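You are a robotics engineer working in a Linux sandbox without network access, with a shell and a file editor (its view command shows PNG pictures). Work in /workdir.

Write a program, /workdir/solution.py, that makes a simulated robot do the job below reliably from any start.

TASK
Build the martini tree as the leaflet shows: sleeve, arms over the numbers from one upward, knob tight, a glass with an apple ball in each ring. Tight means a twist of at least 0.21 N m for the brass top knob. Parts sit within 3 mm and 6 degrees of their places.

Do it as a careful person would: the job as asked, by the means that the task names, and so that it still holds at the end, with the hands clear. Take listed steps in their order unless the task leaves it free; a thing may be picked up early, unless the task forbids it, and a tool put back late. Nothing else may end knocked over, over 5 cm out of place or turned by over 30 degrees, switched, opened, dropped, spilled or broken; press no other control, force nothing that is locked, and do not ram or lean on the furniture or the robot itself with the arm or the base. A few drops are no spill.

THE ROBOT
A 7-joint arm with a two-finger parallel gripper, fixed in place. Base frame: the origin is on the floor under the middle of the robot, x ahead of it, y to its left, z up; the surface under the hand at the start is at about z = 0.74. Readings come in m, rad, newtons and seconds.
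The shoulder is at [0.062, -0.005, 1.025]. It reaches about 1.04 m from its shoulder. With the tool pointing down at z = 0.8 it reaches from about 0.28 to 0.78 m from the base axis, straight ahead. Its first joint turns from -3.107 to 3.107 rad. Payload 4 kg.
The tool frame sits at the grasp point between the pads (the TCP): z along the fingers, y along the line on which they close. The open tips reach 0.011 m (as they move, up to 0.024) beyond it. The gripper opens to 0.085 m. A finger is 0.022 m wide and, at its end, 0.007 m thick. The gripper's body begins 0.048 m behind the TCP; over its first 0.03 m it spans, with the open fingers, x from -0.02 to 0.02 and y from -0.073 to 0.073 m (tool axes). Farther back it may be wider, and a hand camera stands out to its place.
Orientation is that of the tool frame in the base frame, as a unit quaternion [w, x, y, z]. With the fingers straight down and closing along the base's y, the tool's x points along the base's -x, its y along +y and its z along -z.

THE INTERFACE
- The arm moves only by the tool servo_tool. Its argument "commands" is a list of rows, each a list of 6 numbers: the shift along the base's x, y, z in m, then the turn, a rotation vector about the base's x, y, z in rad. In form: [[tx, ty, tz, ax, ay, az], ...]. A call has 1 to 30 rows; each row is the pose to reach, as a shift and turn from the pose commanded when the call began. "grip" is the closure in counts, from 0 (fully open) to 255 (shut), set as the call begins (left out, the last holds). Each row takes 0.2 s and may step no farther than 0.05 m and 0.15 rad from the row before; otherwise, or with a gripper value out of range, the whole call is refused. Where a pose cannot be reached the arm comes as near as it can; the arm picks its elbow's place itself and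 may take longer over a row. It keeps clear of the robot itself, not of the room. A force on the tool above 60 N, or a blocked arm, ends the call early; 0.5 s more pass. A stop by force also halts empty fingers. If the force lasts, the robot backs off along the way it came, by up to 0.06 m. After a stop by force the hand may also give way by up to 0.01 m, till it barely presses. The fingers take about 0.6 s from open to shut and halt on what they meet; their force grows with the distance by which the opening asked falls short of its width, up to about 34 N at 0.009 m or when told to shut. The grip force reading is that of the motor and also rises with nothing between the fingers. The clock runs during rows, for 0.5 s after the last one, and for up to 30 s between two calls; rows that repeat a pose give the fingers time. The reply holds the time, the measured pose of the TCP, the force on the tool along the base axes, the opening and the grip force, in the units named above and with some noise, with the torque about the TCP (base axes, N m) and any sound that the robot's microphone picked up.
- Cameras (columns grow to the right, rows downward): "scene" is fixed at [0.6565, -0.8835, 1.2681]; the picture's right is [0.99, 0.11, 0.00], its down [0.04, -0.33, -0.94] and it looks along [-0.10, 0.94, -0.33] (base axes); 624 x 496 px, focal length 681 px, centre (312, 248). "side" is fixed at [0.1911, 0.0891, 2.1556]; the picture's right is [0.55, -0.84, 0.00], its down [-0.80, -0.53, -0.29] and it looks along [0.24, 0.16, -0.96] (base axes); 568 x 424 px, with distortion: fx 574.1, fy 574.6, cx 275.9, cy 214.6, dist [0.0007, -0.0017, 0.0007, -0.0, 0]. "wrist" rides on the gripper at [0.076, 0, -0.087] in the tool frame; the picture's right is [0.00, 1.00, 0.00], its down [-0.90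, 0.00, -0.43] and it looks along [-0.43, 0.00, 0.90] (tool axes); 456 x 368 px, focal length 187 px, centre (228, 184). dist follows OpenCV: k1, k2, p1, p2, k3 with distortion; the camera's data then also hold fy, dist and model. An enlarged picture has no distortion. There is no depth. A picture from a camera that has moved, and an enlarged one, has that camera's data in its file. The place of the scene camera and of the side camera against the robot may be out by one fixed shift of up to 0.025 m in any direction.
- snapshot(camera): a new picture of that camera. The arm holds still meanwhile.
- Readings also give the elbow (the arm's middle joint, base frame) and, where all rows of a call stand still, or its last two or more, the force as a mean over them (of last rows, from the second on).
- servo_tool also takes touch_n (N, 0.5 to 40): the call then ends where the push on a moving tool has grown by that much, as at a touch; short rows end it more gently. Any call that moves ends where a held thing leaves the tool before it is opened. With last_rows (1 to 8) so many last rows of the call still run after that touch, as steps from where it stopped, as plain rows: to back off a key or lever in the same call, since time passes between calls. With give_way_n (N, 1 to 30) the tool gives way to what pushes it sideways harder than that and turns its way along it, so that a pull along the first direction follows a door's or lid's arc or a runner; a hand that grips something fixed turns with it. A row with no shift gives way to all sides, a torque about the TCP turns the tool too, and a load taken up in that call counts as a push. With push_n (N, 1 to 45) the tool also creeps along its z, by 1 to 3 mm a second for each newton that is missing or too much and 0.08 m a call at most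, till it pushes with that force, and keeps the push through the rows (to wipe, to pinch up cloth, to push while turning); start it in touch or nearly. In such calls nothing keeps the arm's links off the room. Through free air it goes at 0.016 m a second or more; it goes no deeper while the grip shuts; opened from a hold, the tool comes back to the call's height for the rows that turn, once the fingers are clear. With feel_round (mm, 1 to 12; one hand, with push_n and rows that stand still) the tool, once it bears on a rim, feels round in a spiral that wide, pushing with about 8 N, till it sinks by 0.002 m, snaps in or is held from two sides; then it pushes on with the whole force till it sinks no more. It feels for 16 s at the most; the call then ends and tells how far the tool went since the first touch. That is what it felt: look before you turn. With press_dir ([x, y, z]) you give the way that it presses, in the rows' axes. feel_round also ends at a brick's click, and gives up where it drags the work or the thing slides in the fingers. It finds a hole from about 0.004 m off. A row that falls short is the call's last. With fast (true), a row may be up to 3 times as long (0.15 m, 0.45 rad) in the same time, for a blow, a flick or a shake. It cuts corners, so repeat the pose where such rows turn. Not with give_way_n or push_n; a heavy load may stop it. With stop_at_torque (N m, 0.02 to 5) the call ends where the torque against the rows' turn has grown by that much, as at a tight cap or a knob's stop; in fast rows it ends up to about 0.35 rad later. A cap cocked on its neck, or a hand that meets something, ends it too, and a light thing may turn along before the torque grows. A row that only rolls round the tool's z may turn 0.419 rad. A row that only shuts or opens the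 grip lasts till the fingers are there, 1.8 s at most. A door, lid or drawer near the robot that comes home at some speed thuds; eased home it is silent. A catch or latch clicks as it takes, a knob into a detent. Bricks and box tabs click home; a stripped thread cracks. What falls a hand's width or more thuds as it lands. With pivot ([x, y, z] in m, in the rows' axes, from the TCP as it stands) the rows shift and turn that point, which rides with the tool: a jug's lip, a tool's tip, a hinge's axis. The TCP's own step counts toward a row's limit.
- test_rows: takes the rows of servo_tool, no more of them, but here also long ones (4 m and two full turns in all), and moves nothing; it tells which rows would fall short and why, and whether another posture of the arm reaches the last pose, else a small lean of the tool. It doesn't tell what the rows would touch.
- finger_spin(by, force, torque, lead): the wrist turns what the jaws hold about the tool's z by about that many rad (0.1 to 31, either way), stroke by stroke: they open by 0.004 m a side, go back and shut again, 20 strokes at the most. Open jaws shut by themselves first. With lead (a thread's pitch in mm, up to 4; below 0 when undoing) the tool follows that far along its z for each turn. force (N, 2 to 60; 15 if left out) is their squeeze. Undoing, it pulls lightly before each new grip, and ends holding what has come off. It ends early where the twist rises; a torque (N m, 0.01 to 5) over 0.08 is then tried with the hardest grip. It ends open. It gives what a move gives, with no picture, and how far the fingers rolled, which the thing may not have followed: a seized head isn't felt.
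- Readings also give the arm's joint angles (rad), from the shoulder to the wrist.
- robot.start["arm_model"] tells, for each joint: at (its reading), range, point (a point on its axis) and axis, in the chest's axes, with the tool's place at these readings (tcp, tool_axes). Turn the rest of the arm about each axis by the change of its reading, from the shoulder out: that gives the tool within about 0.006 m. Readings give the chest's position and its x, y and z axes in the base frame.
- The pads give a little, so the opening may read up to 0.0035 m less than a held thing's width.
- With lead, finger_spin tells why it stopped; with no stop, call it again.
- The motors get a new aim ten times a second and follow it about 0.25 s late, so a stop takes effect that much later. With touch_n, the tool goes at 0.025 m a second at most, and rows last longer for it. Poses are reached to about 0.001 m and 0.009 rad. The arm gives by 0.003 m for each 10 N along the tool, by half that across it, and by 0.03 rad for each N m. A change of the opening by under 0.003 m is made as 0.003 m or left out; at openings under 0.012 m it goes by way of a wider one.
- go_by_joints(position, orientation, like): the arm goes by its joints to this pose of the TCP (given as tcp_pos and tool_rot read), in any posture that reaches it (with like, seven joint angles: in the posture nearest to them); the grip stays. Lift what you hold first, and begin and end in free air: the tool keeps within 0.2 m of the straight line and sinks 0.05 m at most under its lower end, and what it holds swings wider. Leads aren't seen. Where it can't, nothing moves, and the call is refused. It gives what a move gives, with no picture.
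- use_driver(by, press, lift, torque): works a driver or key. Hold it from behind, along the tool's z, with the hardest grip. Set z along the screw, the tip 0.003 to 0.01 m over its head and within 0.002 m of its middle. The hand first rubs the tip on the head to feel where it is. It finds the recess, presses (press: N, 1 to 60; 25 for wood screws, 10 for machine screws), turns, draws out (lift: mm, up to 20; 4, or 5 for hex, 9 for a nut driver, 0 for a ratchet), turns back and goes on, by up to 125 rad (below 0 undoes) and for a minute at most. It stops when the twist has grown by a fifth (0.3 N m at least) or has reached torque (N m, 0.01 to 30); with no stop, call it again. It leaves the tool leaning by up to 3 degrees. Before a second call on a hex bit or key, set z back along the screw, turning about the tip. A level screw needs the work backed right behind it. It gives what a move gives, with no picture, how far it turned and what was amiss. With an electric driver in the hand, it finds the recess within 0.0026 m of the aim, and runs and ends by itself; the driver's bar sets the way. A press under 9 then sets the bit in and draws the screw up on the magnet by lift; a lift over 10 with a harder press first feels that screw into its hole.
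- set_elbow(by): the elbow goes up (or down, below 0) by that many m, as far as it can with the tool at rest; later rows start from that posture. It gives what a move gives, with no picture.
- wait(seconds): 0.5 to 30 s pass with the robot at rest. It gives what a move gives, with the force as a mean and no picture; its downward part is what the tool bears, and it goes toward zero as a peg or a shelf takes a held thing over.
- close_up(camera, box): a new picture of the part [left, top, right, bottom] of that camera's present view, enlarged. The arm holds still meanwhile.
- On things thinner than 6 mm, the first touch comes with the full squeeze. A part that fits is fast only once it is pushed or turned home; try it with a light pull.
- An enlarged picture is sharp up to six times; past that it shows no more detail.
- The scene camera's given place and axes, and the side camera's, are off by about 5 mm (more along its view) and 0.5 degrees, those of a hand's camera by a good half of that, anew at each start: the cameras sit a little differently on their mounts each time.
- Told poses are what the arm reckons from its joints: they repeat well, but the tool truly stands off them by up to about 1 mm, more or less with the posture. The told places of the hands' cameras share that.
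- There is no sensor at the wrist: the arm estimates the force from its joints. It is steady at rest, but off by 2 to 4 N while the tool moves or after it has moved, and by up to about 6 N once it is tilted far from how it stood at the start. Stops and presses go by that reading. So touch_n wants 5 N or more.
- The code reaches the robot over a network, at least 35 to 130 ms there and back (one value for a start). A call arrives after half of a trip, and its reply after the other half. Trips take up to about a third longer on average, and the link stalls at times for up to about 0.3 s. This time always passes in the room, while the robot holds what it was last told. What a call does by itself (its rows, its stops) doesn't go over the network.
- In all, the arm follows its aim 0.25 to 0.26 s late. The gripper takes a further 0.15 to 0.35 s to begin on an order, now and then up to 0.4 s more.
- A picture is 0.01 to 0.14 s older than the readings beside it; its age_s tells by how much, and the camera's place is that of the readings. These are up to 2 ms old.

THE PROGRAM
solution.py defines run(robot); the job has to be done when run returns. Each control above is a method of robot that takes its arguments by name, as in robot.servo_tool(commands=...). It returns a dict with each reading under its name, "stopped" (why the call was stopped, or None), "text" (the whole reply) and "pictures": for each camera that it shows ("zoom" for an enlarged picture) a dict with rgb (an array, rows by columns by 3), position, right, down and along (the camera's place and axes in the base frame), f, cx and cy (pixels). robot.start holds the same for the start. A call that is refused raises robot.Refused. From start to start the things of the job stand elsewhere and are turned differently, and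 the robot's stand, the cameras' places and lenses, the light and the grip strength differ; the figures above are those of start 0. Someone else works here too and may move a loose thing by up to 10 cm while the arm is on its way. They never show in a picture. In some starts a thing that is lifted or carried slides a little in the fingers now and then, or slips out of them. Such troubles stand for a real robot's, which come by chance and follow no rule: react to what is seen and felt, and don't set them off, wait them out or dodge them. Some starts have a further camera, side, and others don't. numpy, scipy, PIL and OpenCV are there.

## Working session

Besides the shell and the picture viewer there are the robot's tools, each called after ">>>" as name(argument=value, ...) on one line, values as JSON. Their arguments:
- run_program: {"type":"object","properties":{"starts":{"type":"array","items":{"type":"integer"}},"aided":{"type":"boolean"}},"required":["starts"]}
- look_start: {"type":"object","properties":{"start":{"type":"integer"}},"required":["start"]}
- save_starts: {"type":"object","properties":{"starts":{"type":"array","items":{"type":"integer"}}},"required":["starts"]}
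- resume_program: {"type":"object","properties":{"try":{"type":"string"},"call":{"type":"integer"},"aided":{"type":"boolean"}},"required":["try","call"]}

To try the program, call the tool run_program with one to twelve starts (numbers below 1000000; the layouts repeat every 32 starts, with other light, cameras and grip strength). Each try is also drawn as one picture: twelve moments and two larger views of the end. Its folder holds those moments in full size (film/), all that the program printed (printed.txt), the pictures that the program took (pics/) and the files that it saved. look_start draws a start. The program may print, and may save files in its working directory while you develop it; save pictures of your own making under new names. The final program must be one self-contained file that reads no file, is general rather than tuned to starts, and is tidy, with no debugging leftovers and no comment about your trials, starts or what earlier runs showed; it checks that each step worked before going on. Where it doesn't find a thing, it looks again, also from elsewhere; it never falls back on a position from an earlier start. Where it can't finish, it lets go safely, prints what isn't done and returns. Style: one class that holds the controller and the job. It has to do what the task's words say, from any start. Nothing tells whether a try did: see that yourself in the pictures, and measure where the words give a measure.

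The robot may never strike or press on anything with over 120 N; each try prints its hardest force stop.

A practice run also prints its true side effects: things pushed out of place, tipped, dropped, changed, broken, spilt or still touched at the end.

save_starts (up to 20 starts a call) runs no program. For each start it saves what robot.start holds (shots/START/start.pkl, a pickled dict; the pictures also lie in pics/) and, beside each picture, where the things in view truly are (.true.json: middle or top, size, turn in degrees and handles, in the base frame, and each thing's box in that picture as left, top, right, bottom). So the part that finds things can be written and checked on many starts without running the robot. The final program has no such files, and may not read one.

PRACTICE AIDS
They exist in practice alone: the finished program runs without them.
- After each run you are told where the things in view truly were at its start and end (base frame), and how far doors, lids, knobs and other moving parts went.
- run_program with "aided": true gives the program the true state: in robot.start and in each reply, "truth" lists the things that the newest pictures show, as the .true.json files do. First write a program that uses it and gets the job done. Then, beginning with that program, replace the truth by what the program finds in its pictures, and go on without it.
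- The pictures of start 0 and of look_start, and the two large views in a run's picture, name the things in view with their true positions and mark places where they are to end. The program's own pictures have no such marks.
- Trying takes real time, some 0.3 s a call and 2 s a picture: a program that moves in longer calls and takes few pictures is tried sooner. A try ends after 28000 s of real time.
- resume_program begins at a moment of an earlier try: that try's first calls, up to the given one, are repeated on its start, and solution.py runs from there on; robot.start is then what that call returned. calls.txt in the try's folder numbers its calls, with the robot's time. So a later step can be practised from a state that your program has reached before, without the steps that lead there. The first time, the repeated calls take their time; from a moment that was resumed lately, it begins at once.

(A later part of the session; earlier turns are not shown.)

```bash
cd /workdir; grep -n MISHAP runs/040_start49/log.txt; dev/lg 040_start49 168 190 220; echo; cat dev/lg
```

```text
213: 272  398.1 MISHAP the arm does not go in
256: 307  434.4 MISHAP the arm does not go in
812: 813 1430.6 MISHAP the hand met something over the glass
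821: 821 1437.6 MISHAP the hand met something over the glass
 168 256.4 SEE 13 base 0.69 d[ 0.2 -0.2 -0. ] r[-0. 0. 0.] at[523.8 239.7 739.5] tilt 0.0
 169 256.4 sv [17.2 80. -0.3 3. 1.3 -1.1] {} -> p[ 520.6 226.7 1032.4] F[ 3.6 -2.6 0.4] w27.5/21
 170 259.7 SEE 14 arm(held) 0.75 d[ 0.3 -0.1 -0.4] r[-0. -0.1 -0.2] at[524.4 239.8 996.8] tilt 0.3
 171 259.7 sv [ -0.2 0. -32.3 0.8 2.8 1.5] {'touch_n': 6} -> p[520.2 226.7 999.5] F[0.7 2. 1.5] w27.5/21
 172 262.3 SEE 15 arm(held) 0.75 d[-0.1 0.3 -0.4] r[ 0. -0.1 0.1] at[523.7 240.2 963.5] tilt 0.2
 173 262.3 sv [ 0.1 -0.3 -18.6 -0.8 0.4 -1.8] {'touch_n': 5} -> p[520.7 227. 989.9] F[ 3.9 -0.7 0.4] w27.5/21 STOP row 6: 
 174 264.6 sv [-1.2 -0.8 10.1 0.4 -4.2 -2.2] {'touch_n': 6} -> p[ 519.6 225.8 1000.2] F[ 2.3 -1.5 0.1] w27.5/21
 175 265.7 SEE 16 arm(held) 0.78 d[-0. 0.1 0.1] r[ 0.2 0.1 -0.1] at[523.1 239.3 964.3] tilt 0.2
 176 265.7 sv [ -0. 0.1 -19.1 -2.7 -2.3 1.1] {'touch_n': 5} -> p[520.3 226.4 986.1] F[4.5 1.9 0.1] w27.5/21 STOP row 7: 
 177 268.2 sv [ 0.7 -0.6 13.8 -5. -0. 0.2] {'touch_n': 6} -> p[ 519.5 225. 1000.4] F[ 2.1 -1.5 0.8] w27.5/20
 178 269.6 SEE 17 arm(held) 0.80 d[0.2 0.4 0.3] r[ 0.8 -0.3 -0.3] at[523.4 238.7 964.8] tilt 0.8
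 179 269.6 sv [ 0.5 0.3 -19.2 -13.6 6.5 4.8] {'touch_n': 5} -> p[520.5 226.5 988.5] F[-0.1 1.2 1.5] w27.5/21 STOP row 6: 
 180 271.9 sv [-0.5 1.1 11.4 -5.5 3.8 1.6] {'touch_n': 6} -> p[ 519.9 227. 1000.6] F[ 2.4 -2.6 0. ] w27.5/21
 181 273.1 SEE 18 arm(held) 0.79 d[-0. -0.2 -0.2] r[ 0.7 0. -0.2] at[523.4 239.9 964.5] tilt 0.3
 182 273.1 sv [ 0.1 0.8 -18.9 -10.9 -0.9 3.6] {'touch_n': 5} -> p[520.3 227.1 990.1] F[ 1.9 -0.8 2.1] w27.5/21 STOP row 6: 
 183 275.5 sv [-0.6 -1.3 10.1 -6.5 1.4 5.6] {'touch_n': 6} -> p[519.4 225.6 999.6] F[ 2.4 -0.9 0.9] w27.5/21
 184 276.7 SEE 19 arm(held) 0.82 d[0.2 0. 0. ] r[-0.2 -0.1 0. ] at[522.8 238.1 963.3] tilt 0.6
 185 276.7 sv [ -0. -0.1 -18.9 5.3 -0.2 -1.3] {'touch_n': 5} -> p[520.4 226.9 984. ] F[ 1.7 -1. 1.7] w27.5/21 STOP row 8: 
 186 279.3 sv [ -0.2 0. -124.8 3.5 -0.5 -3.3] {'touch_n': 10} -> p[520.4 227.1 860.4] F[4.5 0.7 2.8] w27.5/20
 187 285.1 sv [0. 0. 0. 0. 0. 0.] {'grip': 138} -> p[519.2 226.5 859.4] F[2.4 1. 0.4] w38.7/0
 188 286.3 sv [ -9.9 -49.6 49.1 -2.3 -1.9 2.3] {} -> p[510. 177.3 909.1] F[ 1.1 -0.6 0.9] w38.7/0
 189 288.2 SEE 20 arm 0.64 d[ 0. 0.3 -1.2] r[-0.4 0.3 -0.2] at[523.8 240.1 822.9] tilt 0.6
 189 288.2 CHECKPOINT ck189 STEP arm 1 
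 189 288.2 PICK arm at [252.8 442.4 754.8] cost 1.7 lean 36 

#!/bin/bash
awk -v a=$2 -v b=$3 '$1>=a && $1<=b' /workdir/runs/$1/log.txt | grep -v "WATCH\|TEXT hardest\|TEXT stopped\|close_up\|go_by_joints \[" | sed 's/STOP stopped in row/STOP row/; s/the force on the tool changed.*//; s/ T\[[^]]*\]//; s/servo_tool/sv/; s/ real .*//; s/  */ /g' | cut -c1-${4:-170}
```

```bash
cd /workdir; dev/lg 040_start49 244 312 200; echo; dev/lg 040_start49 802 835 200
```

```text
 244 371.4 SEE 33 arm(held) 0.66 d[ 1.1 -1.3 -0.3] r[-0.1 -0. -1.2] at[468.9 289.1 996.2] tilt 0.1
 246 371.4 SEE 34 base 0.84 d[0.7 0.1 0. ] r[-0. 0. -0.] at[524.7 239.4 739.5] tilt 0.0
 247 371.4 sv [ 55.7 -49.7 0.4 0.2 -0.1 21.2] {} -> p[ 515.8 245.1 1035.1] F[1.3 1.5 2.3] w28.0/20
 248 374.3 SEE 35 arm(held) 0.65 d[-0.5 0.2 0.5] r[-0. 0.4 -0.7] at[525. 239.2 997.2] tilt 0.5
 249 374.3 sv [ -0.1 -0.2 -33.1 1. -7.1 11.5] {'touch_n': 6} -> p[ 515.2 245.7 1001.6] F[ 1.2 -0.5 2.1] w28.0/20
 250 376.8 SEE 36 arm(held) 0.67 d[-1.1 -1.2 0.6] r[-2.5 2. -0.1] at[523.7 238.8 964.3] tilt 3.2
 251 376.8 sv [ -0.2 -0.5 -19.5 43.6 -34.8 2.6] {'touch_n': 5} -> p[515.3 244.9 995.6] F[0.5 1.2 1.2] w27.5/21 STOP row 5: 
 252 378.7 sv [ -1. -0.1 5.7 28.4 -22.3 6.3] {'touch_n': 6} -> p[ 514.3 245.1 1001.2] F[ 0.5 -0.6 0.7] w27.5/21
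 253 379.7 SEE 37 arm(held) 0.69 d[ 0.8 -0.6 0.2] r[-0.8 -1.2 -0.7] at[525.3 239.6 964.2] tilt 1.8
 254 379.7 sv [ -0.2 -0.1 -18.9 11.3 23.6 9.3] {'touch_n': 5} -> p[513.4 244.3 995.2] F[ 0.4 -2. 0.5] w27.5/21 STOP row 4: 
 255 381.6 sv [ 2.2 -0.1 6.2 3.9 22.5 8.2] {'touch_n': 6} -> p[ 515.5 245.3 1001.6] F[ 1.5 -0.5 0.6] w28.0/21
 256 382.7 SEE 38 arm(held) 0.71 d[-0.3 0.5 0.4] r[0.5 1.6 0. ] at[525. 240.9 964.6] tilt 2.0
 257 382.7 sv [ -0.6 -0.5 -19.8 -11.6 -27.8 -2.4] {'touch_n': 5} -> p[515.6 244.5 998.1] F[-1.1 1.1 0.7] w28.0/21 STOP row 4: 
 258 384.4 sv [ -1.7 1.3 2.6 -7.7 -24.7 -7.4] {'touch_n': 6} -> p[ 514.5 246.1 1000.4] F[2.8 1. 0.3] w28.0/21
 259 385.4 SEE 39 arm(held) 0.69 d[-0.3 0.1 0. ] r[ 0. 0.3 -0.9] at[525. 241.1 963.9] tilt 0.1
 260 385.4 sv [ -0.2 -0.3 -19. -0.1 -3.6 15.8] {'touch_n': 5} -> p[513.4 245.5 996.5] F[-0.5 0.1 1.3] w28.0/21 STOP row 3: 
 261 387.1 sv [ 0.1 -2.3 4.1 1.6 0.2 16.4] {'touch_n': 6} -> p[ 514.5 243.9 1001.4] F[-0.1 1. 0.2] w28.0/21
 262 388.0 SEE 40 arm(held) 0.79 d[-0.4 -0.1 -0.5] r[ 0.2 1.2 -1.4] at[524.7 239. 964.4] tilt 1.2
 263 388.0 sv [ -0.8 -0.3 -19. -2.5 -20.5 24.2] {'touch_n': 5} -> p[513.3 243.4 996. ] F[-0.4 -0.8 1.8] w28.0/21 STOP row 4: 
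 264 389.9 sv [ 1.9 1.4 4.8 -5.7 -15.3 14.4] {'touch_n': 6} -> p[514.6 244.7 999.8] F[-3.3 -0.5 -0.2] w28.0/21
 265 390.9 SEE 41 arm(held) 0.77 d[-0.7 -0.2 0.8] r[0.4 1.6 0.4] at[524.9 239.5 963.8] tilt 1.8
 266 390.9 sv [ -0. 0.5 -19.8 -3.8 -28.3 -7.7] {'touch_n': 5} -> p[515.4 244.7 998.9] F[-0.6 0.9 1.7] w28.0/21 STOP row 3: 
 267 392.5 sv [ -3.5 0.8 0.8 -0.3 -20.3 -3.2] {'touch_n': 6} -> p[512.4 245.3 999.6] F[ 0.8 -1.6 0.1] w28.0/21
 268 393.5 SEE 42 arm(held) 0.76 d[ 1.2 0.2 -0.4] r[ 0.4 -1.4 0.4] at[525.1 240.1 963.6] tilt 1.7
 269 393.5 sv [ -0.5 0.2 -18.3 -5.9 26.7 -7.4] {'touch_n': 5} -> p[512.4 245.5 997.6] F[-0.6 -2.6 3.2] w28.0/21 STOP row 3: 
 270 395.1 sv [ 1.5 -2.3 2.8 -10. 28.5 -9.4] {'touch_n': 6} -> p[ 513.4 244.2 1000.3] F[-0.9 -0.5 1.1] w28.0/21
 271 396.1 SEE 43 arm(held) 0.77 d[-0.6 0.6 0.5] r[ 0.5 0.9 -0.9] at[524.2 239.3 964.4] tilt 1.1
 272 396.1 sv [ 0.2 -0.8 -19.6 -7.7 -16.2 14.2] {'touch_n': 5} -> p[513.2 243.3 993.7] F[ 0.3 -1.3 0.6] w28.0/21 STOP row 5: 
 272 398.1 MISHAP the arm does not go in
 274 399.1 sv [ 1.9 2.1 41.1 -25. 75.8 -56.7] {'touch_n': 8} -> p[ 515.7 245.9 1034.9] F[0. 0.1 0.1] w28.0/21
 274 401.6 CHECKPOINT ck274 STEP arm 2 held arm
 279 406.5 SEE 44 arm(held) 0.74 d[-0.4 0.4 0. ] r[1.9 0.4 1.1] at[460.3 284.2 996.2] tilt 1.8
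 281 406.5 SEE 45 base 0.79 d[-0.1 0.1 0. ] r[-0. 0. -0.] at[524.6 239.5 739.5] tilt 0.0
 282 406.5 sv [ 64.2 -43.2 0. -29.5 -9.9 -31. ] {} -> p[ 513.4 245.2 1032.1] F[ 1.6 1.3 -0.2] w28.0/21
 283 409.4 SEE 46 arm(held) 0.69 d[ 0.4 0.2 -0.1] r[-0.3 -1. 0.6] at[525. 239.6 996.5] tilt 0.9
 284 409.4 sv [ 0.3 -0.1 -32.2 3.2 16.7 -11.6] {'touch_n': 6} -> p[513.4 244.9 999.5] F[0.7 0.4 2.6] w28.0/21
 285 412.0 SEE 47 arm(held) 0.73 d[-0.1 -0.1 0.2] r[-0.2 0.9 -0.7] at[524.4 239.2 963.9] tilt 0.7
 286 412.0 sv [ -0.4 0. -19.2 1.5 -14.5 10.7] {'touch_n': 5} -> p[512.9 244.8 993.3] F[-1. -0.7 0.3] w28.0/21 STOP row 5: 
 287 413.9 sv [ -0.4 0.4 6.2 -1.2 -13.9 8.3] {'touch_n': 6} -> p[ 513.4 245.6 1000.1] F[ 0.2 2.3 -0.8] w28.0/21
 288 415.0 SEE 48 arm(held) 0.72 d[-0.2 -0.3 0.1] r[-0.9 0.5 -0.2] at[524.9 239.7 964.8] tilt 0.9
 289 415.0 sv [ -0.4 -0.4 -19.3 16.1 -6.9 3.7] {'touch_n': 5} -> p[512.8 245.4 994.7] F[ 0.5 -0.7 0.8] w28.0/21 STOP row 4: 
 290 416.7 sv [ 1.1 -1. 4.6 13.4 0.6 5.4] {'touch_n': 6} -> p[ 514. 244.3 1000. ] F[0.5 0.5 0.5] w28.0/21
 291 417.7 SEE 49 arm(held) 0.71 d[-0.2 0.1 0. ] r[ 1.1 0.4 -0.6] at[525.5 239.1 964.7] tilt 1.2
 292 417.7 sv [ -0.1 0.5 -19.4 -19.6 -5.8 8.8] {'touch_n': 5} -> p[512.9 244.4 995.3] F[-0.4 -0.1 0. ] w28.0/21 STOP row 4: 
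 293 419.5 sv [ -0.2 2.2 3.8 -15.9 -3.1 4. ] {'touch_n': 6} -> p[513.5 246.6 999. ] F[ 1.1 -1.3 -1.5] w28.0/20
 294 420.5 SEE 50 arm(held) 0.71 d[ 0.8 -0. 0.1] r[-0.9 -1.5 -0.1] at[526.1 240.7 964.1] tilt 2.0
 295 420.5 sv [ -0.2 -0.5 -18.7 15.8 27.9 -0.1] {'touch_n': 5} -> p[513.2 246.5 996.7] F[ 0.1 -0.7 1.6] w28.0/21 STOP row 3: 
 296 422.0 sv [-0.8 -2.8 2.7 18.2 18.8 -0.4] {'touch_n': 6} -> p[513.2 243.5 999. ] F[-0.1 1.2 1. ] w28.0/21
 297 423.0 SEE 51 arm(held) 0.72 d[ 0.4 0.7 -0.1] r[ 1.5 -1.1 1.1] at[525.2 238.9 963.5] tilt 2.0
 298 423.0 sv [ 0.1 0.5 -18.7 -27.1 20.7 -20.3] {'touch_n': 5} -> p[512.5 243.4 991.7] F[ 0.5 -0.8 1.6] w28.0/21 STOP row 5: 
 299 425.1 sv [ 2.5 2.4 7.9 -20. 11.3 -11.6] {'touch_n': 6} -> p[516.1 246.3 999.1] F[-1.5 -0.2 -0.7] w28.0/21
 300 426.2 SEE 52 arm(held) 0.70 d[ 0. -0.3 -0.1] r[-0.3 -0.1 -0.5] at[527.1 240. 963.4] tilt 0.7
 301 426.2 sv [ -0.3 -0.1 -18.7 7.5 0.3 9.2] {'touch_n': 5} -> p[515. 246.7 995.8] F[-0.8 0. 1.4] w28.0/21 STOP row 4: 
 302 427.9 sv [-3. -0.5 4. 10.3 -2. 7.9] {'touch_n': 6} -> p[512.6 246. 999.4] F[2.4 0.1 1.4] w28.0/21
 303 428.9 SEE 53 arm(held) 0.76 d[-0.4 0.5 0.1] r[ 0.3 1.5 -0.3] at[523.4 240.7 963.8] tilt 1.4
 304 428.9 sv [ -0.7 -0.3 -19.3 -5.8 -25.4 5.7] {'touch_n': 5} -> p[511.8 244.6 985.7] F[-0.4 -4.1 2.4] w28.0/21 STOP row 7: 
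 305 431.2 sv [ 1.9 -1.2 13.7 -0.1 -9.4 3.2] {'touch_n': 6} -> p[511.6 245. 991. ] F[-0.3 0.3 0.9] w28.0/21 STOP row 3: 
 306 432.4 SEE 54 arm(held) 0.77 d[-0.2 0.4 0.1] r[ 1.6 -0.3 0.8] at[522.8 239.9 955.7] tilt 1.6
 307 432.4 sv [ 2.6 -0.9 -10.9 -27.7 -3.2 -17.6] {'touch_n': 5} -> p[512.7 244.8 985.4] F[0.1 0.7 0.4] w27.5/21 STOP row 5: 
 307 434.4 MISHAP the arm does not go in
 309 435.6 sv [ 1. 0.9 46.8 27.6 -14.2 -0. ] {'touch_n': 8} -> p[ 513.2 245.7 1031.9] F[-1. 1.6 -0.8] w27.5/21
 309 438.3 CHECKPOINT ck309 STEP arm 2 held arm

 802 1418.6 SEE 218 ball 0.61 d[ 0.2 0. -0.6] r[ 0. -0. 0.] at[533.2 17.8 757.5] tilt 4.6
 803 1418.6 sv [ 0.4 0.2 -25.7 0.4 0.2 -0.3] {'touch_n': 8} -> p[533.1 17.8 779.7] F[2.3 1.3 2.7] w30.1/0
 804 1420.8 sv [0. 0. 0. 0. 0. 0.] {'grip': 202} -> p[533.2 17.8 779.8] F[2.3 1.3 2.7] w21.6/8
 805 1422.0 sv [ 0.1 -0.2 79.8 -0.8 -0.4 0.8] {} -> p[533.1 17.8 860.6] F[1.2 1.7 1. ] w21.6/8
 806 1424.2 SEE 219 ball(held) 0.67 d[ 1.3 -0.3 -0.6] r[0. 0. 0.] at[534.3 17.6 837.7] tilt 4.6
 806 1424.2 CHECKPOINT ck806 STEP ball 3 held ball
 811 1428.6 SEE 220 ball(held) 0.69 d[ 0.4 -0.7 0.2] r[-0. -0. -0.] at[519.3 154.3 973.6] tilt 0.2
 812 1428.6 SEE 221 glass 0.66 d[ 0.5 0.3 -1.5] r[ 0.6 -0.1 -0. ] at[519.2 154.4 840.9] tilt 0.5
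 813 1428.6 sv [ 0.4 0.5 -41.6 1.9 -2.9 3.2] {'touch_n': 5} -> p[517.8 152.9 987.6] F[2.1 1.4 2.2] w21.6/8 STOP row 2: 
 813 1430.6 MISHAP the hand met something over the glass
 815 1431.7 sv [-0.5 0.1 8.3 0. 0. 0. ] {'touch_n': 8} -> p[517.5 152.8 996.1] F[-1.4 2.4 -1.1] w21.6/7
 815 1432.8 CHECKPOINT ck815 STEP ball 3 held ball
 819 1434.8 SEE 222 ball(held) 0.70 d[-0. 0.1 0.2] r[0. 0. 0.] at[519.3 155.2 972.6] tilt 0.2
 820 1434.8 SEE 223 glass 0.65 d[ 0.2 0.2 -0.2] r[-0. -0. 0.] at[519.5 154.6 840.7] tilt 0.4
 821 1434.8 sv [ 0.6 -0.2 -40.9 1.9 -2.9 3.2] {'touch_n': 5} -> p[518.3 153.3 965.6] F[0.9 0.8 0.5] w21.6/8 STOP row 5: 
 821 1437.6 MISHAP the hand met something over the glass
 823 1438.7 sv [-1. 0.6 29.3 -3.6 7.4 -8.5] {'touch_n': 8} -> p[517.4 154. 995.4] F[ 0.8 -0.1 -1.7] w21.6/8
 823 1440.6 CHECKPOINT ck823 STEP ball 3 held ball
 827 1445.0 SEE 224 ball(held) 0.65 d[ 0.6 -0.6 -0.6] r[ 0. -0. -0.] at[520.6 154.2 971.3] tilt 0.1
 828 1445.0 SEE 225 glass 0.68 d[-0.5 0.3 -0.2] r[-0.1 0.3 -0. ] at[518.8 154.8 840.5] tilt 0.7
 829 1445.0 sv [ -0.9 1.2 -39.8 0.2 2. 2.3] {'touch_n': 5} -> p[519. 153.4 954.4] F[0.6 2.6 2.5] w21.6/8
 830 1448.1 sv [0. 0. 0. 0. 0. 0.] {'grip': 165} -> p[519.1 153.4 954.7] F[0.4 3.1 3. ] w30.1/0
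 831 1449.7 sv [ 0.6 0.1 69.9 -0.2 -1.4 -1.6] {} -> p[ 519.5 153.7 1024.4] F[2.4 0.8 1.2] w30.1/0
 832 1451.7 SEE 226 ball 0.68 d[-0.1 0.4 0.2] r[ 0. 0. -0.] at[519.3 155.6 904.2] tilt 0.0
 832 1451.7 CHECKPOINT ck832 STEP ball 4 
 832 1451.7 PICK ball at [676.2 -18.9 758.2] cost 0.2 lean -0 
```

```bash
cd /workdir; export OMP_NUM_THREADS=1; dev/lg 040_start49 312 326 200; grep -m3 "changed" runs/040_start49/log.txt | cut -c1-400; python dev/see.py 040_start49 35-40
```

```text
 314 442.7 SEE 55 arm(held) 0.75 d[ 0.6 -1. -0.1] r[-1.7 -0.3 -0. ] at[462.9 287.2 996.5] tilt 1.7
 316 442.7 SEE 56 base 0.76 d[ 0.2 -0.1 -0. ] r[-0. 0. 0.] at[524.8 239.4 739.5] tilt 0.0
 317 442.7 sv [ 62. -48.8 0.3 29.8 2. 9. ] {} -> p[ 513. 245.6 1031.9] F[ 0.6 -1. 1.3] w27.5/21
 318 445.6 SEE 57 arm(held) 0.75 d[0.6 2.2 0.1] r[ 4.3 -1.9 0.9] at[525.4 241.5 996.7] tilt 4.6
 319 445.6 sv [ 0.6 0.5 -32.7 -73.6 34.3 -15.3] {'touch_n': 6} -> p[513.3 246.2 998.8] F[ 0.1 -1.6 3. ] w27.5/21
 320 448.1 SEE 58 arm(held) 0.85 d[-0.2 0.4 0.2] r[0.6 0.8 0.1] at[524.3 239.8 963.8] tilt 0.7
 321 448.1 sv [ -0.1 0. -19.3 -10.3 -11.6 -0.6] {'touch_n': 5} -> p[513.6 246.4 982. ] F[ 0.8 -0.3 0.8] w27.5/21 STOP row 8: 
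 322 450.7 sv [ -0. -0.1 -68.1 -4.6 -3.4 1.6] {'touch_n': 10} -> p[513.9 246.4 915.5] F[-1. -0.7 3.5] w27.5/21
 323 454.2 sv [0. 0. 0. 0. 0. 0.] {'grip': 138} -> p[513.7 246.4 914.4] F[ 0.1 -0.1 1.4] w39.2/0
 324 455.4 sv [-35.4 29.1 53.9 1.1 1.8 -0.2] {} -> p[477.9 275.5 968.9] F[ 0. 0.3 -0.4] w39.2/0
 325 457.4 SEE 59 arm 0.82 d[ 0.3 0. -0.7] r[ 0. -0.2 -0.3] at[525.2 239.5 879.4] tilt 0.2
 325 457.4 CHECKPOINT ck325 STEP arm 3 
 325 457.4 PICK arm at [172.7 347.8 755.1] cost 2.3 lean 12 
 173  262.3   servo_tool [  0.1  -0.3 -18.6  -0.8   0.4  -1.8] {'touch_n': 5} -> p[520.7 227.  989.9] F[ 3.9 -0.7  0.4] T[-4. 28. 47.] w27.5/21 STOP stopped in row 6: the force on the tool changed by as much as was asked; the commanded pose now lies on the row's line, as far along as the tool got
 173  262.3      TEXT stopped in row 6: the force on the tool changed by as much as was asked; the commanded pose now lies on the row's line, as far along as the tool got
 176  265.7   servo_tool [ -0.    0.1 -19.1  -2.7  -2.3   1.1] {'touch_n': 5} -> p[520.3 226.4 986.1] F[4.5 1.9 0.1] T[-13.   2.  28.] w27.5/21 STOP stopped in row 7: the force on the tool changed by as much as was asked; the commanded pose now lies on the row's line, as far along as the tool got
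```

View /workdir/dev/t.png

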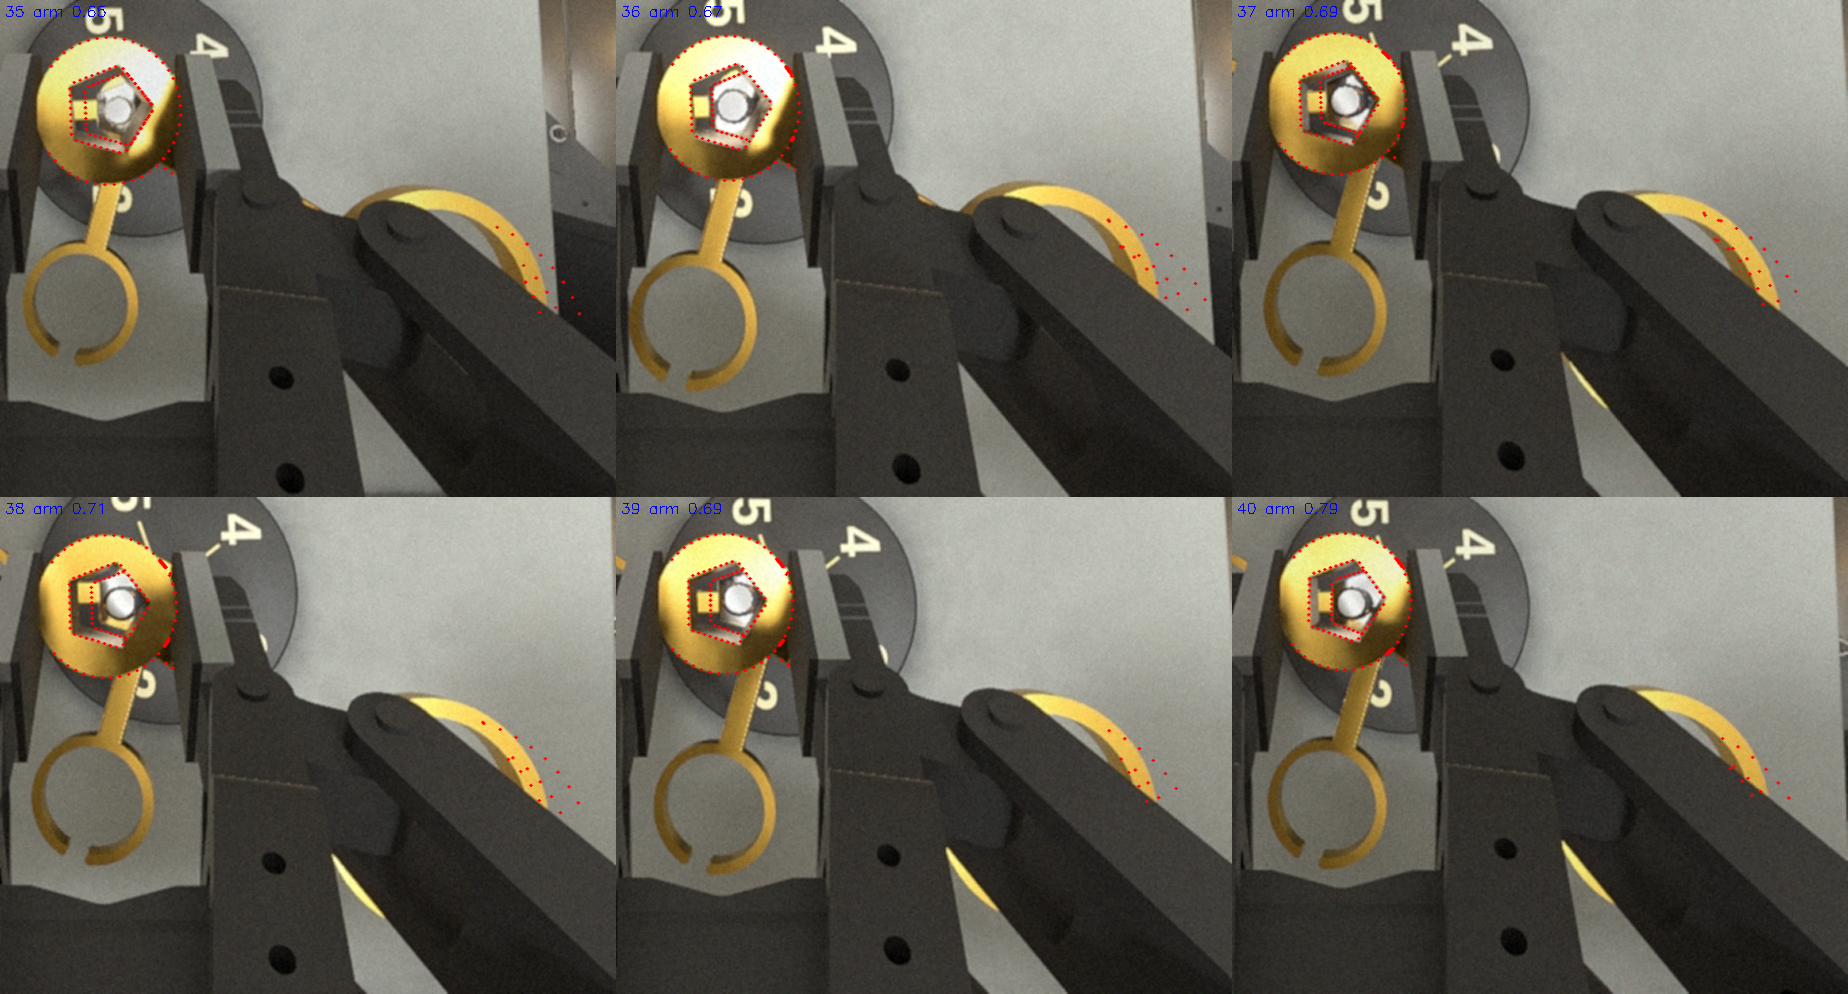

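```bash
cd /workdir; cat dev/see.py; sed -n 1,200p dev/p2_see.py
```

```text
#!/usr/bin/env python3
# see.py RUN n n n ... : montage of measure overlays (red: fitted)
exec(open('/workdir/dev/lib.py').read())
import pickle
def seen(run,n):
    d=pickle.load(open(glob.glob(f'/workdir/runs/{run}'+('/' if os.path.isdir(f'/workdir/runs/{run}') else '*/')+(f'see{int(n):03d}' if str(n).isdigit() else n)+'.pkl')[0],'rb')); d['image']=cv2.imdecode(d['image'],1).astype(np.float32); v=Record(**d); v.edges,v.noise=edge_field(v.image); v.image=v.image.astype(np.uint8); v.planes=None
    v.others=[Record(kind=k,pose=p) for k,p in getattr(v,'others',[])]; return v
def overlay(v,frame=None,scale=1.0,kind=None,label=''):
    im=cv2.resize(bgr(v),None,fx=scale,fy=scale,interpolation=cv2.INTER_CUBIC); frame=v.after if frame is None else frame
    e=visible_outline(v,kind or v.kind,frame,v.others)
    for u in project(v,carry(frame,e[:,:3])): cv2.circle(im,(int(((u[0]+.5)*scale-.5)*8),int(((u[1]+.5)*scale-.5)*8)),8,(0,0,255),-1,cv2.LINE_AA,3)
    cv2.putText(im,label,(4,16),0,0.5,(255,0,0),1); return im
if __name__=='__main__':
    run=sys.argv[1]; ns=[]
    for a in sys.argv[2:]: ns+=list(range(int(a.split('-')[0]),int(a.split('-')[-1])+1))
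    cols=4 if len(ns)>6 else 3 if len(ns)>2 else 2; sc={4:1.0,3:1.35,2:2.0}[cols]
    mont([overlay(v,scale=sc,label=f'{n} {v.kind} {v.score:.2f}') for n in ns for v in [seen(run,n)]],cols)


def edge_field(image):
    """The colour gradient with its angle doubled, so that it has no sign, and the level of its noise."""
    smooth = cv2.GaussianBlur(image, (0, 0), 0.7)
    dx, dy = (cv2.Sobel(smooth, cv2.CV_32F, *order, scale=0.125) for order in ((1, 0), (0, 1)))
    field = np.dstack([(dx * dx - dy * dy).sum(2), 2 * (dx * dy).sum(2)])
    strength = np.sqrt(norm(field, axis=2, keepdims=True)) + 1e-6
    return field / strength, 1.0 + 3 * float(np.percentile(strength[::3, ::3], 30))


def edge_planes(view):
    """At half size, for each of eight directions: how much more of an edge is near than for the others."""
    strength = norm(view.edges, axis=2) + 1e-6
    clear = strength ** 2 / (strength ** 2 + view.noise ** 2)
    planes = []
    for angle in np.arange(8) * np.pi / 4:
        aligned = np.maximum(view.edges @ np.float32([np.cos(angle), np.sin(angle)]) / strength, 0) ** 2
        near = cv2.dilate(cv2.blur(clear * aligned, (3, 3)), np.ones((3, 3)))
        planes.append(cv2.GaussianBlur(near, (0, 0), 1.0)[::2, ::2])
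    planes = 100 * (planes - np.mean(planes, 0))
    return np.pad(planes.astype(np.int8), ((0, 0), (MARGIN, MARGIN), (MARGIN, MARGIN)))


def normals_of(view, edges):
    """Pixels and normals in a view of points with tangents."""
    pixels = project(view, edges[..., :3])
    return pixels, unit(project(view, edges[..., :3] + 1e-4 * edges[..., 3:]) - pixels)[..., ::-1] * (-1, 1)


def nearest_edges(view, pixels, normals, reach):
    """The offset along each normal to the most likely edge within reach, and how clear that edge is."""
    step = max(0.5, reach / 12)
    offsets = step * np.arange(-np.ceil(reach / step) - 1, np.ceil(reach / step) + 2)
    along = np.array([-1.2, 0, 1.2])[:, None] * (normals[:, None, ::-1] * (-1, 1))
    grid = pixels[:, None, None] + offsets[:, None, None] * normals[:, None, None] + along[:, None]
    doubled = np.c_[normals[:, 0] ** 2 - normals[:, 1] ** 2, 2 * normals[:, 0] * normals[:, 1]]
    field = sample(view.edges, grid).mean(2)
    slope = np.maximum(np.einsum("ijk,ik->ij", field, doubled), 0) ** 3 / ((field ** 2).sum(2) + 1e-6)
    before, here, after = slope[:, :-2], slope[:, 1:-1], slope[:, 2:]
    weight = np.sqrt(here) * (here >= before) * (here > after) * np.exp(-(offsets[1:-1] / reach) ** 2)
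    best = np.arange(len(pixels)), weight.argmax(1)
    between = 0.5 * (before - after)[best] / np.minimum((before - 2 * here + after)[best], -1e-6)
    strength = here[best] * (weight[best] > 0)
    return offsets[1:-1][best[1]] + step * between.clip(-1, 1), strength ** 2 / (strength ** 2 + view.noise ** 2)


def placed(frame, edges):
    return np.concatenate([carry(frame, edges[..., :3]), edges[..., 3:] @ frame[:3, :3].T], -1)


def visible_outline(view, kind, frame, others=()):
    """The edges of a part that a view shows, in the part's frame."""
    eye = view.camera[:3, 3]
    if not in_sight(view, carry(frame, cloud(kind)[::12])).any():
        return np.zeros((0, 6))
    edges = outline(kind, carry(inv(frame), eye))
    edges = edges[in_sight(view, carry(frame, edges[:, :3]))]
    for other in others:
        if not solid(other.kind, carry(inv(other.pose) @ frame, [MIDDLE[kind]])).any():  # else a ball in its glass
            ends = carry(inv(other.pose) @ frame, edges[:, :3])
            rays = unit(carry(inv(other.pose), eye) - ends)
            size, towards = norm(cloud(other.kind) - MIDDLE[other.kind], axis=1).max(), MIDDLE[other.kind] - ends
            near = norm(np.cross(towards, rays), axis=1) < size
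            steps = ((towards * rays).sum(1)[near, None] + np.arange(-size, size, 0.003)).clip(0.002)
            near[near] = solid(other.kind, ends[near, None] + steps[..., None] * rays[near, None], -0.0003).any(1)
            edges = edges[~near]
    return edges


def adjust(sights, spread, reaches, start=0):
    """The unknowns, each within its spread, that lay outlines on the edges in pictures, and how well they do.

    A sight is a view, outline points, a function of the unknowns that gives the pose of the outline, and
    the play: how far the arm's own error may have moved that one view.  The score is the share of the
    outlines that shows as an edge, less what chance would give.
    """
    sights = [sight for sight in sights if len(sight[1]) > 3]
    count = len(spread)
    spread = np.r_[spread, np.repeat([sight[3] + 1e-7 for sight in sights], 2)]
    unknowns = np.zeros(len(spread))
    unknowns[:count] = start

    def drawn(number):
        view, edges, frame_of, _ = sights[number]
        edges = placed(frame_of(unknowns[:count]), edges)
        pixels, normals = normals_of(view, edges)
        per_metre = view.focal / norm(edges[:, :3].mean(0) - view.camera[:3, 3])
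        return pixels, pixels + per_metre * unknowns[count + 2 * number:][:2], normals, per_metre

    for reach in reaches if sights else ():
        rows, offsets, weights, scales = [], [], [], []
        for number, (view, edges, frame_of, _) in enumerate(sights):
            plain, pixels, normals, per_metre = drawn(number)
            offset, clear = nearest_edges(view, pixels, normals, max(1.5, reach * per_metre))
            moved = [project(view, carry(frame_of(near), edges[:, :3]))
                     for near in unknowns[:count] + 1e-5 * np.eye(count)]
            rows.append(np.c_[((moved - plain) * normals).sum(2).T / 1e-5,
                              np.kron(np.eye(len(sights))[number], per_metre * normals)])
            offsets.append(offset)
            weights.append(clear)
            scales.append(np.full(len(edges), max(0.45, reach * per_metre / 4)))
        rows, offsets, weights, scales = map(np.concatenate, (rows, offsets, weights, scales))
        step = np.zeros(len(spread))
        for widen in (3, 2, 1, 1):
            robust = 0.15 * weights / (scales ** 2 + ((offsets - rows @ step) / widen) ** 2)
            step = np.linalg.solve(rows.T @ (robust[:, None] * rows) + np.diag(spread ** -2.0),
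                                   rows.T @ (robust * offsets) - unknowns * spread ** -2.0)
        unknowns += step
    shown = [np.zeros(10)]
    for number, sight in enumerate(sights):
        _, pixels, normals, per_metre = drawn(number)
        along, across = (nearest_edges(sight[0], pixels, way, max(1.5, 0.0005 * per_metre))[1]
                         for way in (normals, normals[:, ::-1] * (-1, 1)))
        shown.append(along - across)
    return unknowns[:count], np.concatenate(shown).mean()


def fit(kind, expected, views, stages, others, start=np.zeros(6)):
    """Lays a part's outline on the views, in stages that each give the spread of shift and turn, and the reaches."""
    def frame_of(unknowns):
        return shifted(expected, unknowns[:3], unknowns[3:], carry(expected, PIVOT[kind] * UP))

    play = 0.0004 * any(norm(view.tool - views[0].tool) > 0.05 for view in views)
    spread, reaches = stages[-1]
    for spread, reaches in [*stages, (spread, (min(reaches) + 2 * play, min(reaches), 0.0005))]:
        sights = [(view, visible_outline(view, kind, frame_of(start), others), frame_of, play) for view in views]
        start, score = adjust(sights, np.array(spread), reaches, start)
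    return Record(pose=frame_of(start), score=score, expected=expected, change=start)


def best_fit(kind, expected, views, spread, reach, others):
    """The best fit near any of the expected poses, of which the first is the most likely.

    As a fit can catch on the wrong one of two close edges, it is tried in several ways and from several places.
    """
    def merit(found):
        return found.score - 0.004 * ((found.change / spread) ** 2).sum() - 0.08 * (found.expected is not first)

    first, *further = expected
    narrow, wide = (spread, (0.001, 0.0007)), (spread, np.geomspace(reach, 0.001, 5))
    untilted = np.minimum(spread, (1, 1, 1, 0.001, 0.001, 1)), wide[1]
    ways = [(first, [narrow]), (first, [untilted, narrow])] + [(frame, [wide, narrow]) for frame in (first, *further)]
    best = max((fit(kind, frame, views, stages, others) for frame, stages in ways), key=merit)
    hops = np.c_[0.0016 * heading(np.arange(6) * 60 * DEG) @ views[0].camera[:3, :3].T, np.zeros((6, 3))]
    rivals = [fit(kind, best.expected, views, [narrow], others, best.change + hop) for hop in hops]
    return max([best] + rivals, key=merit)


def resting_poses(kind, ways):
    """The poses of a part that lies on level ground in one of these ways, with its middle over the origin."""
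    poses = []
    for roll, pitch, count in ways:
        lying = turn("y", pitch * DEG) @ turn("x", roll * DEG) @ pose(-np.array(MIDDLE[kind]))
        lying[2, 3] -= carry(lying, cloud(kind))[:, 2].min()
        poses.extend(turn("z", 2 * np.pi * np.arange(count) / count) @ lying)
    return np.array(poses)


def scan(kind, rests, spots, views):
    """For each spot on the ground and each resting pose, how well the part would suit the views there."""
    scores, counts = np.zeros((len(spots), len(rests)), np.float32), np.full((len(spots), 1), 0.3, np.float32)
    size = 0.042 if kind in ("glass", "sleeve") else 0.07  # within a patch all spots share one perspective
    _, patches = np.unique(np.c_[np.floor(spots[:, :2] / size), spots[:, 2]], axis=0, return_inverse=True)
    lift = np.median(rests[:, 2] @ np.r_[MIDDLE[kind], 1]) * UP
    for view in views:
        seen = in_sight(view, spots + lift, border=15, margin=0.004)
        planes = view.planes = edge_planes(view) if view.planes is None else view.planes
        strides = np.array([1, planes.shape[2], planes[0].size])
        for patch in np.unique(patches[seen]):
            members = np.flatnonzero(seen & (patches == patch))
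            centre = spots[members].mean(0)
            looks = np.rint(4 * unit(view.camera[:3, 3] - centre - lift) @ rests[:, :3, :3]).astype(int)
            edges = np.array([sketch(kind, *look) for look in looks.tolist()])
            edges = (edges.reshape(len(rests), -1, 3) @ np.swapaxes(rests[:, :3, :3], 1, 2)).reshape(edges.shape)
            edges[..., :3] += rests[:, None, :3, 3] + centre
            pixels, normals = normals_of(view, edges)
            offsets = np.rint((pixels - project(view, centre + lift)) / 2).clip(1 - MARGIN, MARGIN - 1)
            directions = np.rint(np.arctan2(normals[..., 1], normals[..., 0]) * 8 / np.pi) % 8
            steps = (np.dstack([offsets, directions]) @ strides).astype(np.int32)
            origins = ((np.rint(project(view, spots[members] + lift) / 2) + MARGIN) @ strides[:2]).astype(np.int32)
            totals = planes.take(steps.T[:, :, None] + origins).sum(0, dtype=np.int16)
            scores[members] += totals.T / (100 * len(steps.T))
            counts[members] += 1
    scores /= counts
    return scores


def grid(centre, half, step, height=TABLE):
    """Rows and columns of points in a level square."""
    across = np.arange(-half, half, step)
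    return np.dstack(np.broadcast_arrays(centre[0] + across[None], centre[1] + across[:, None], height))


def oblong(centre, outward, depth, width):
    """Points in a level oblong that reaches so far outward and so far sideways from its centre, both ways."""
    offsets = list(product(np.linspace(-depth, depth, 9), np.linspace(-width, width, 15)))
    return centre + np.array(offsets) @ (outward, np.cross(UP, outward))
```

```bash
cd /workdir; cat dev/dbg.py; cat dev/replay.py; grep -n "def in_hand" -A22 dev/p3_grip.py
```

```text
# ======================================================================================== DEBUG ONLY
import os, pickle, time, traceback, json
np.set_printoptions(precision=1, suppress=True, linewidth=200)


class Proxy:
    def __init__(self, robot, count):
        self._r, self.n, self.start, self.Refused, self.log = robot, count, robot.start, robot.Refused, None
        self.q = robot.start['joint angles']

    def __getattr__(self, name):
        def call(**k):
            self.n += 1
            try:
                r = getattr(self._r, name)(**k)
            except self.Refused as e:
                self.n -= 1
                self.log(f'  {name} REFUSED {str(e)[:200]} from {np.round(self.q, 2).tolist()} like {np.round(k.get("like", []), 2).tolist()}'); raise
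            self.q = r.get('joint angles', self.q)
            if name not in ('close_up', 'snapshot', 'wait'):
                extra = {a: b for a, b in k.items() if a not in ('commands', 'position', 'orientation', 'like')}
                last = np.array(k['commands'][-1]) * 1000 if 'commands' in k else ''
                if 'like' in k: last, extra = np.round(k['like'], 2).tolist(), f"off {abs(np.array(k['like']) - self.q).max():.2f}"
                self.log(f"  {name} {last} {extra} -> p{np.array(r['tcp_pos']) * 1000} F{np.array(r['ft_force'])} T{np.array(r['torque']) * 100} w{r['gripper_width'] * 1000:.1f}/{r['grip_force']:.0f}"
                         + (f" STOP {r['stopped']}" if r['stopped'] else ''))
                told = [l for l in r['text'].splitlines() if l.strip() and l.split(':')[0].strip() not in
                        ('clock', 'tcp_pos', 'tool_rot', 'ft_force', 'torque', 'gripper_width', 'grip_force', 'joint angles', 'elbow', 'chest position', 'chest axes', 'mean force', "joints allow a turn about the tool's z of")]
                if told: self.log('     TEXT ' + ' | '.join(told)[:500])
            return r
        return call


class Debug(MartiniTreeBuilder):
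    SKIP = ('robot', 'file', 't0')

    def __init__(self, robot, resume=None):
        self.file, self.t0, self.shots, self.done = open('log.txt', 'w'), time.time(), 0, 0
        proxy = Proxy(robot, 0); proxy.log = self.log
        if resume:
            state = pickle.load(open(resume, 'rb')); proxy.n = state.pop('calls'); vars(self).update(state)
            self.robot = proxy; self.read(robot.start); self.lag = np.zeros(6)
            for k, v in dict(in_doubt=False, way_out=None, tight=any(t.kind == 'knob' for t in self.mounted), reviewed=False, setbacks=0, mendings=0).items(): vars(self).setdefault(k, v)
            if self.held: vars(self.held).setdefault('setbacks', 0)
        else:
            super().__init__(proxy)

    def log(self, text):
        self.file.write(f"{self.robot.n:4d} {self.reply['clock']:6.1f} {text}\n"); self.file.flush()

    def checkpoint(self, name=''):
        state = {k: v for k, v in vars(self).items() if k not in self.SKIP}; state['calls'] = self.robot.n
        state['lens'] = {**self.lens, 'rgb': np.zeros((368, 456, 0))}; state['reply'] = {k: v for k, v in self.reply.items() if k != 'pictures'}
        pickle.dump(state, open(f'ck{self.robot.n}.pkl', 'wb')); self.log(f'CHECKPOINT ck{self.robot.n} {name} real {time.time() - self.t0:.0f} cpu {time.process_time():.0f}')

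    def dump(self, view, name, **more):
        d = {k: v for k, v in vars(view).items() if k not in ('edges', 'planes')}
        d['image'] = cv2.imencode('.jpg', view.image.clip(0, 255).astype(np.uint8), [cv2.IMWRITE_JPEG_QUALITY, 97, cv2.IMWRITE_JPEG_SAMPLING_FACTOR, cv2.IMWRITE_JPEG_SAMPLING_FACTOR_444])[1]
        pickle.dump({**d, **more}, open(name + '.pkl', 'wb'))

    def measure(self, thing, views, *a, **k):
        before = thing.pose.copy()
        ok = super().measure(thing, views, *a, **k)
        self.shots += 1
        d = difference(before, thing.pose)
        self.log(f"SEE {self.shots} {thing.kind}{'(held)' if thing is self.held else ''} {thing.score:.2f} {'' if ok else 'NOT THERE'} d{(carry(thing.pose, MIDDLE[thing.kind] if thing.kind != 'arm' else (0, 0, 0)) - carry(before, MIDDLE[thing.kind] if thing.kind != 'arm' else (0, 0, 0))) * 1000} r{d[3:] / DEG} at{thing.pose[:3, 3] * 1000} tilt {np.degrees(np.arccos(min(1, thing.pose[2, 2]))):.1f}")
        others = [(o.kind, o.pose if o is not self.held else self.tool @ o.grip) for o in self.tree() + self.loose + [self.held] if o and o is not thing]
        self.dump(views[-1], f'see{self.shots:03d}', kind=thing.kind, before=before, after=thing.pose, score=thing.score, others=others, args=(a, k))
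        return ok

    def take_stock(self, views, *a):
        for i, v in enumerate(views): self.dump(v, f'surv{self.robot.n}_{i}')
        found = super().take_stock(views, *a)
        self.log(f'STOCK {len(found)} ' + ' '.join(f'{t.kind[0]}{t.score:.2f}{(middle(t) * 1000).round()}<{np.degrees(np.arccos(min(1, t.pose[2, 2]))):.0f}' for t in found))
        return found

    def mend(self, thing):
        self.log(f'MEND {thing.kind} {thing.number} tilt {np.degrees(np.arccos(thing.pose[2, 2])):.1f}'); super().mend(thing)

    def pick(self, plan):
        g = inv(plan.path[-1]) @ plan.thing.pose
        self.log(f"PICK {plan.thing.kind} at {middle(plan.thing) * 1000} cost {plan.cost:.1f} lean {np.degrees(np.arctan2(g[0, 2], -g[2, 2])):.0f} {'' if not plan.placing.goal.ways else 'to park' if plan.placing.goal.ways is PARKED else 'to turn'}")
        super().pick(plan)

    def advance(self):
        step = '%s %d' % (self.undone() + [('end', 0)])[0]
        if step == CONFIG.get('until'): raise SystemError('until')
        self.checkpoint(f"STEP {step} {'held ' + self.held.kind if self.held else ''}")
        super().advance()


def run(robot):
    builder = Debug(robot, CONFIG.get('resume'))
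    try:
        exec(CONFIG.get('code', 'builder.build()'), globals() | {'builder': builder, 'b': builder})
    except Exception:
        builder.log(traceback.format_exc()); print(traceback.format_exc()[-300:])
    truth = builder.robot._r.snapshot(camera='scene').get('truth')
    if truth:
        builder.log('TRUTH ' + json.dumps([(t['name'].split()[-1], t['centre'], t['yaw'], t['tilt'], t['foot_top_z']) for t in truth]))
    print(f'real {time.time() - builder.t0:.0f} cpu {time.process_time():.0f} calls {builder.robot.n}')
# exec: load(run, ck) -> builder on the kinematic stand-in
exec(open('/workdir/dev/see.py').read().split("if __name__")[0]); exec(open('/workdir/dev/fake.py').read())
def at(run,n,verbose=False):
    st=pickle.load(open(glob.glob(f'/workdir/runs/{run}*/ck{n}.pkl')[0],'rb')); f=Fake(0,verbose); b=MartiniTreeBuilder(f); vars(b).update(st); b.t0=0
    f.q=b.joints.copy(); f.w=b.opening; b.watch_base=lambda *a,**k:None; b.log=lambda *a:None
    return b
46:def in_hand(kind, grip):
47-    """The pose of a part in the tool frame; a ball has no turn of its own and takes that of the hand."""
48-    return pose(grip[:3, 3], POINT_DOWN[:3, :3]) if kind == "ball" else grip
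49-
50-
51-def suits(goal, seats, grip):
52-    """For each seat, whether a grip has the fingers close on a level line there and lean no more than they may."""
53-    tools = seats @ inv(grip)
54-    of_use = goal.ways is not ON_ITS_RING or grip[2, 2] > -0.1  # only an arm that is held from below needs turning over
55-    return (abs(tools[:, 2, 1]) < 0.25) & (tools[:, 2, 2] < -np.cos(goal.lean)) & of_use
56-
57-
58-def swinging_down(frames):
59-    """For arms that stand on their rings: the shifts of the hub, step by step, as it swings down round the tip."""
60-    spokes = frames[:, :3, :3] @ (-RING_AT - RING_OUTER, 0, HUB / 2)
61-    angles = np.linspace(np.arcsin(unit(spokes)[:, 2:]), 14 * DEG, 5)
62-    return pose(norm(spokes[0]) * (np.cos(angles) * unit(spokes * (1, 1, 0)) + np.sin(angles) * UP) - spokes)
63-
64-
65-def lifted(frames, height):
66-    return pose(height * UP) @ frames
67-
68-
```

```bash
cd /workdir; export OMP_NUM_THREADS=1; grep -n "def in_sight" -A25 dev/p1_head.py; grep -n "def hand_distance" -B50 -A18 dev/p1_head.py
```

```text
405:def in_sight(view, points, border=3, margin=0.001):
406-    """Whether points are in the picture and not behind the hand."""
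407-    pixels = project(view, points)
408-    seen = ((pixels > border) & (pixels < np.array(view.image.shape[1::-1]) - 1 - border)).all(1)
409-    local = inv(view.tool)
410-    seen[seen] = ~behind_hand(carry(local, view.camera[:3, 3]), carry(local, points[seen]), view.opening, margin)
411-    return seen
412-
413-
414-def sample(image, pixels):
415-    """Interpolated values of an image at an array of columns and rows."""
416-    flat = pixels.reshape(len(pixels), -1, 2).astype(np.float32)
417-    values = cv2.remap(image, flat[..., 0], flat[..., 1], cv2.INTER_LINEAR, borderMode=cv2.BORDER_REPLICATE)
418-    return values.reshape(pixels.shape[:-1] + image.shape[2:])
419-
260-# -------------------------------------------------------------------------------- the hand and arm
261-
262-OPEN = 0.085
263-FOREARM = 0.075  # the room that the forearm needs round its middle line
264-POINT_DOWN = turn("y", np.pi)
265-SHOULDER_AT, LINKS = np.array([0.06, 0.0, 1.025]), (0.4208, 0.3144, 0.3095)
266-JOINT_LIMITS = np.array([3.054, 2.199, 3.054, 2.53, 3.054, 2.042, 3.054])
267-SWIVELS = np.array([0, -15, 15, -30, 30, -50, 50] * 2) * DEG
268-
269-
270-def fingertip(opening):
271-    """How far the fingers reach beyond the TCP."""
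272-    return np.sqrt(0.0571 ** 2 - (opening / 2 - 0.0055) ** 2) - 0.0326
273-
274-
275-def hand_blocks(opening):
276-    """The hand as rows of x0, x1, y0, y1, z0, z1 and corner radius, in the tool frame with y mirrored."""
277-    y, tip = opening / 2, fingertip(opening)
278-    return np.array([
279-        (-0.011, 0.011, y, y + 0.008, tip - 0.038, tip, 0),                    # pad
280-        (-0.009, 0.009, y, y + 0.014, tip - 0.040, tip - 0.012, 0),            # back of the finger
281-        (-0.0195, 0.0195, y + 0.001, y + 0.016, tip - 0.058, tip - 0.040, 0),  # inner knuckle
282-        (-0.015, 0.015, y + 0.012, y + 0.033, tip - 0.060, tip - 0.038, 0),    # outer knuckle
283-        (-0.02, 0.02, -0.01, min(y + 0.047, 0.075), -0.100, -0.048, 0),        # palm and links
284-        (-0.0375, 0.0375, -0.0375, 0.0375, -0.250, -0.088, 0.0375),            # housing
285-        (-0.048, 0.048, -0.048, 0.048, -0.360, -0.250, 0.048),                 # wrist
286-        (-0.053, -0.029, -0.016, 0.016, -0.123, -0.085, 0),                    # connector box
287-        (0.060, 0.096, -0.016, 0.016, -0.122, -0.089, 0),                      # camera
288-        (0.030, 0.070, -0.010, 0.010, -0.140, -0.108, 0),                      # its bracket
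289-        (0.030, 0.075, -0.047, 0.047, -0.170, -0.142, 0),                      # the arm's sensor head
290-    ])
291-
292-
293-def hand_corners(opening):
294-    """The corners of the hand's blocks, with a fourth column of ones."""
295-    return np.array([(x, side * block[3], z, 1) for block in hand_blocks(opening)
296-                     for x, z, side in product(block[0:2], block[4:6], (-1, 1))])
297-
298-
299-def pad_edges(opening):
300-    """The edges of the two pads that the hand camera sees against the background."""
301-    tip, edges = fingertip(opening), []
302-    for side in (-1, 1):
303-        y = side * (opening / 2 + 0.00012)
304-        edges += [line((-0.011, y, tip - 0.034), (-0.011, y, tip - 0.008), 0.0007),
305-                  line((-0.005, y, tip), (0.005, y, tip), 0.0005),
306-                  line((0.0087, y + side * 0.002, tip), (0.0087, y + side * 0.005, tip), 0.0003)]
307-    return np.vstack(edges)
308-
309-
310:def hand_distance(points, opening):
311-    """Distance to the hand of points given in the tool frame."""
312-    blocks = hand_blocks(opening)
313-    low, high, rounding = blocks[:, 0:6:2], blocks[:, 1:6:2], blocks[:, 6]
314-    mirrored = np.c_[points[:, 0], abs(points[:, 1]), points[:, 2]][:, None]
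315-    x, y, z = np.moveaxis(np.maximum(low - mirrored, mirrored - high), -1, 0)
316-    across = np.hypot(np.maximum(x + rounding, 0), np.maximum(y + rounding, 0)) - rounding
317-    return np.hypot(np.maximum(across, 0), np.maximum(z, 0)).min(1)
318-
319-
320-def behind_hand(eye, points, opening, margin):
321-    """Whether the fingers or the palm hide these points from the eye; all in the tool frame."""
322-    blocks = hand_blocks(opening)[:5]
323-    low, high = blocks[:, 0:6:2] - margin, blocks[:, 1:6:2] + margin
324-    hidden, rays = np.zeros(len(points), bool), points - eye
325-    near = rays[:, 0] * (0.03 - eye[2]) < rays[:, 2] * (0.015 + margin - eye[0])
326-    for mirror in ((1, 1, 1), (1, -1, 1)):
327-        first, second = ((side - eye * mirror) / (rays[near, None] * mirror + 1e-9) for side in (low, high))
328-        enters, leaves = np.minimum(first, second).max(2), np.maximum(first, second).min(2)
```

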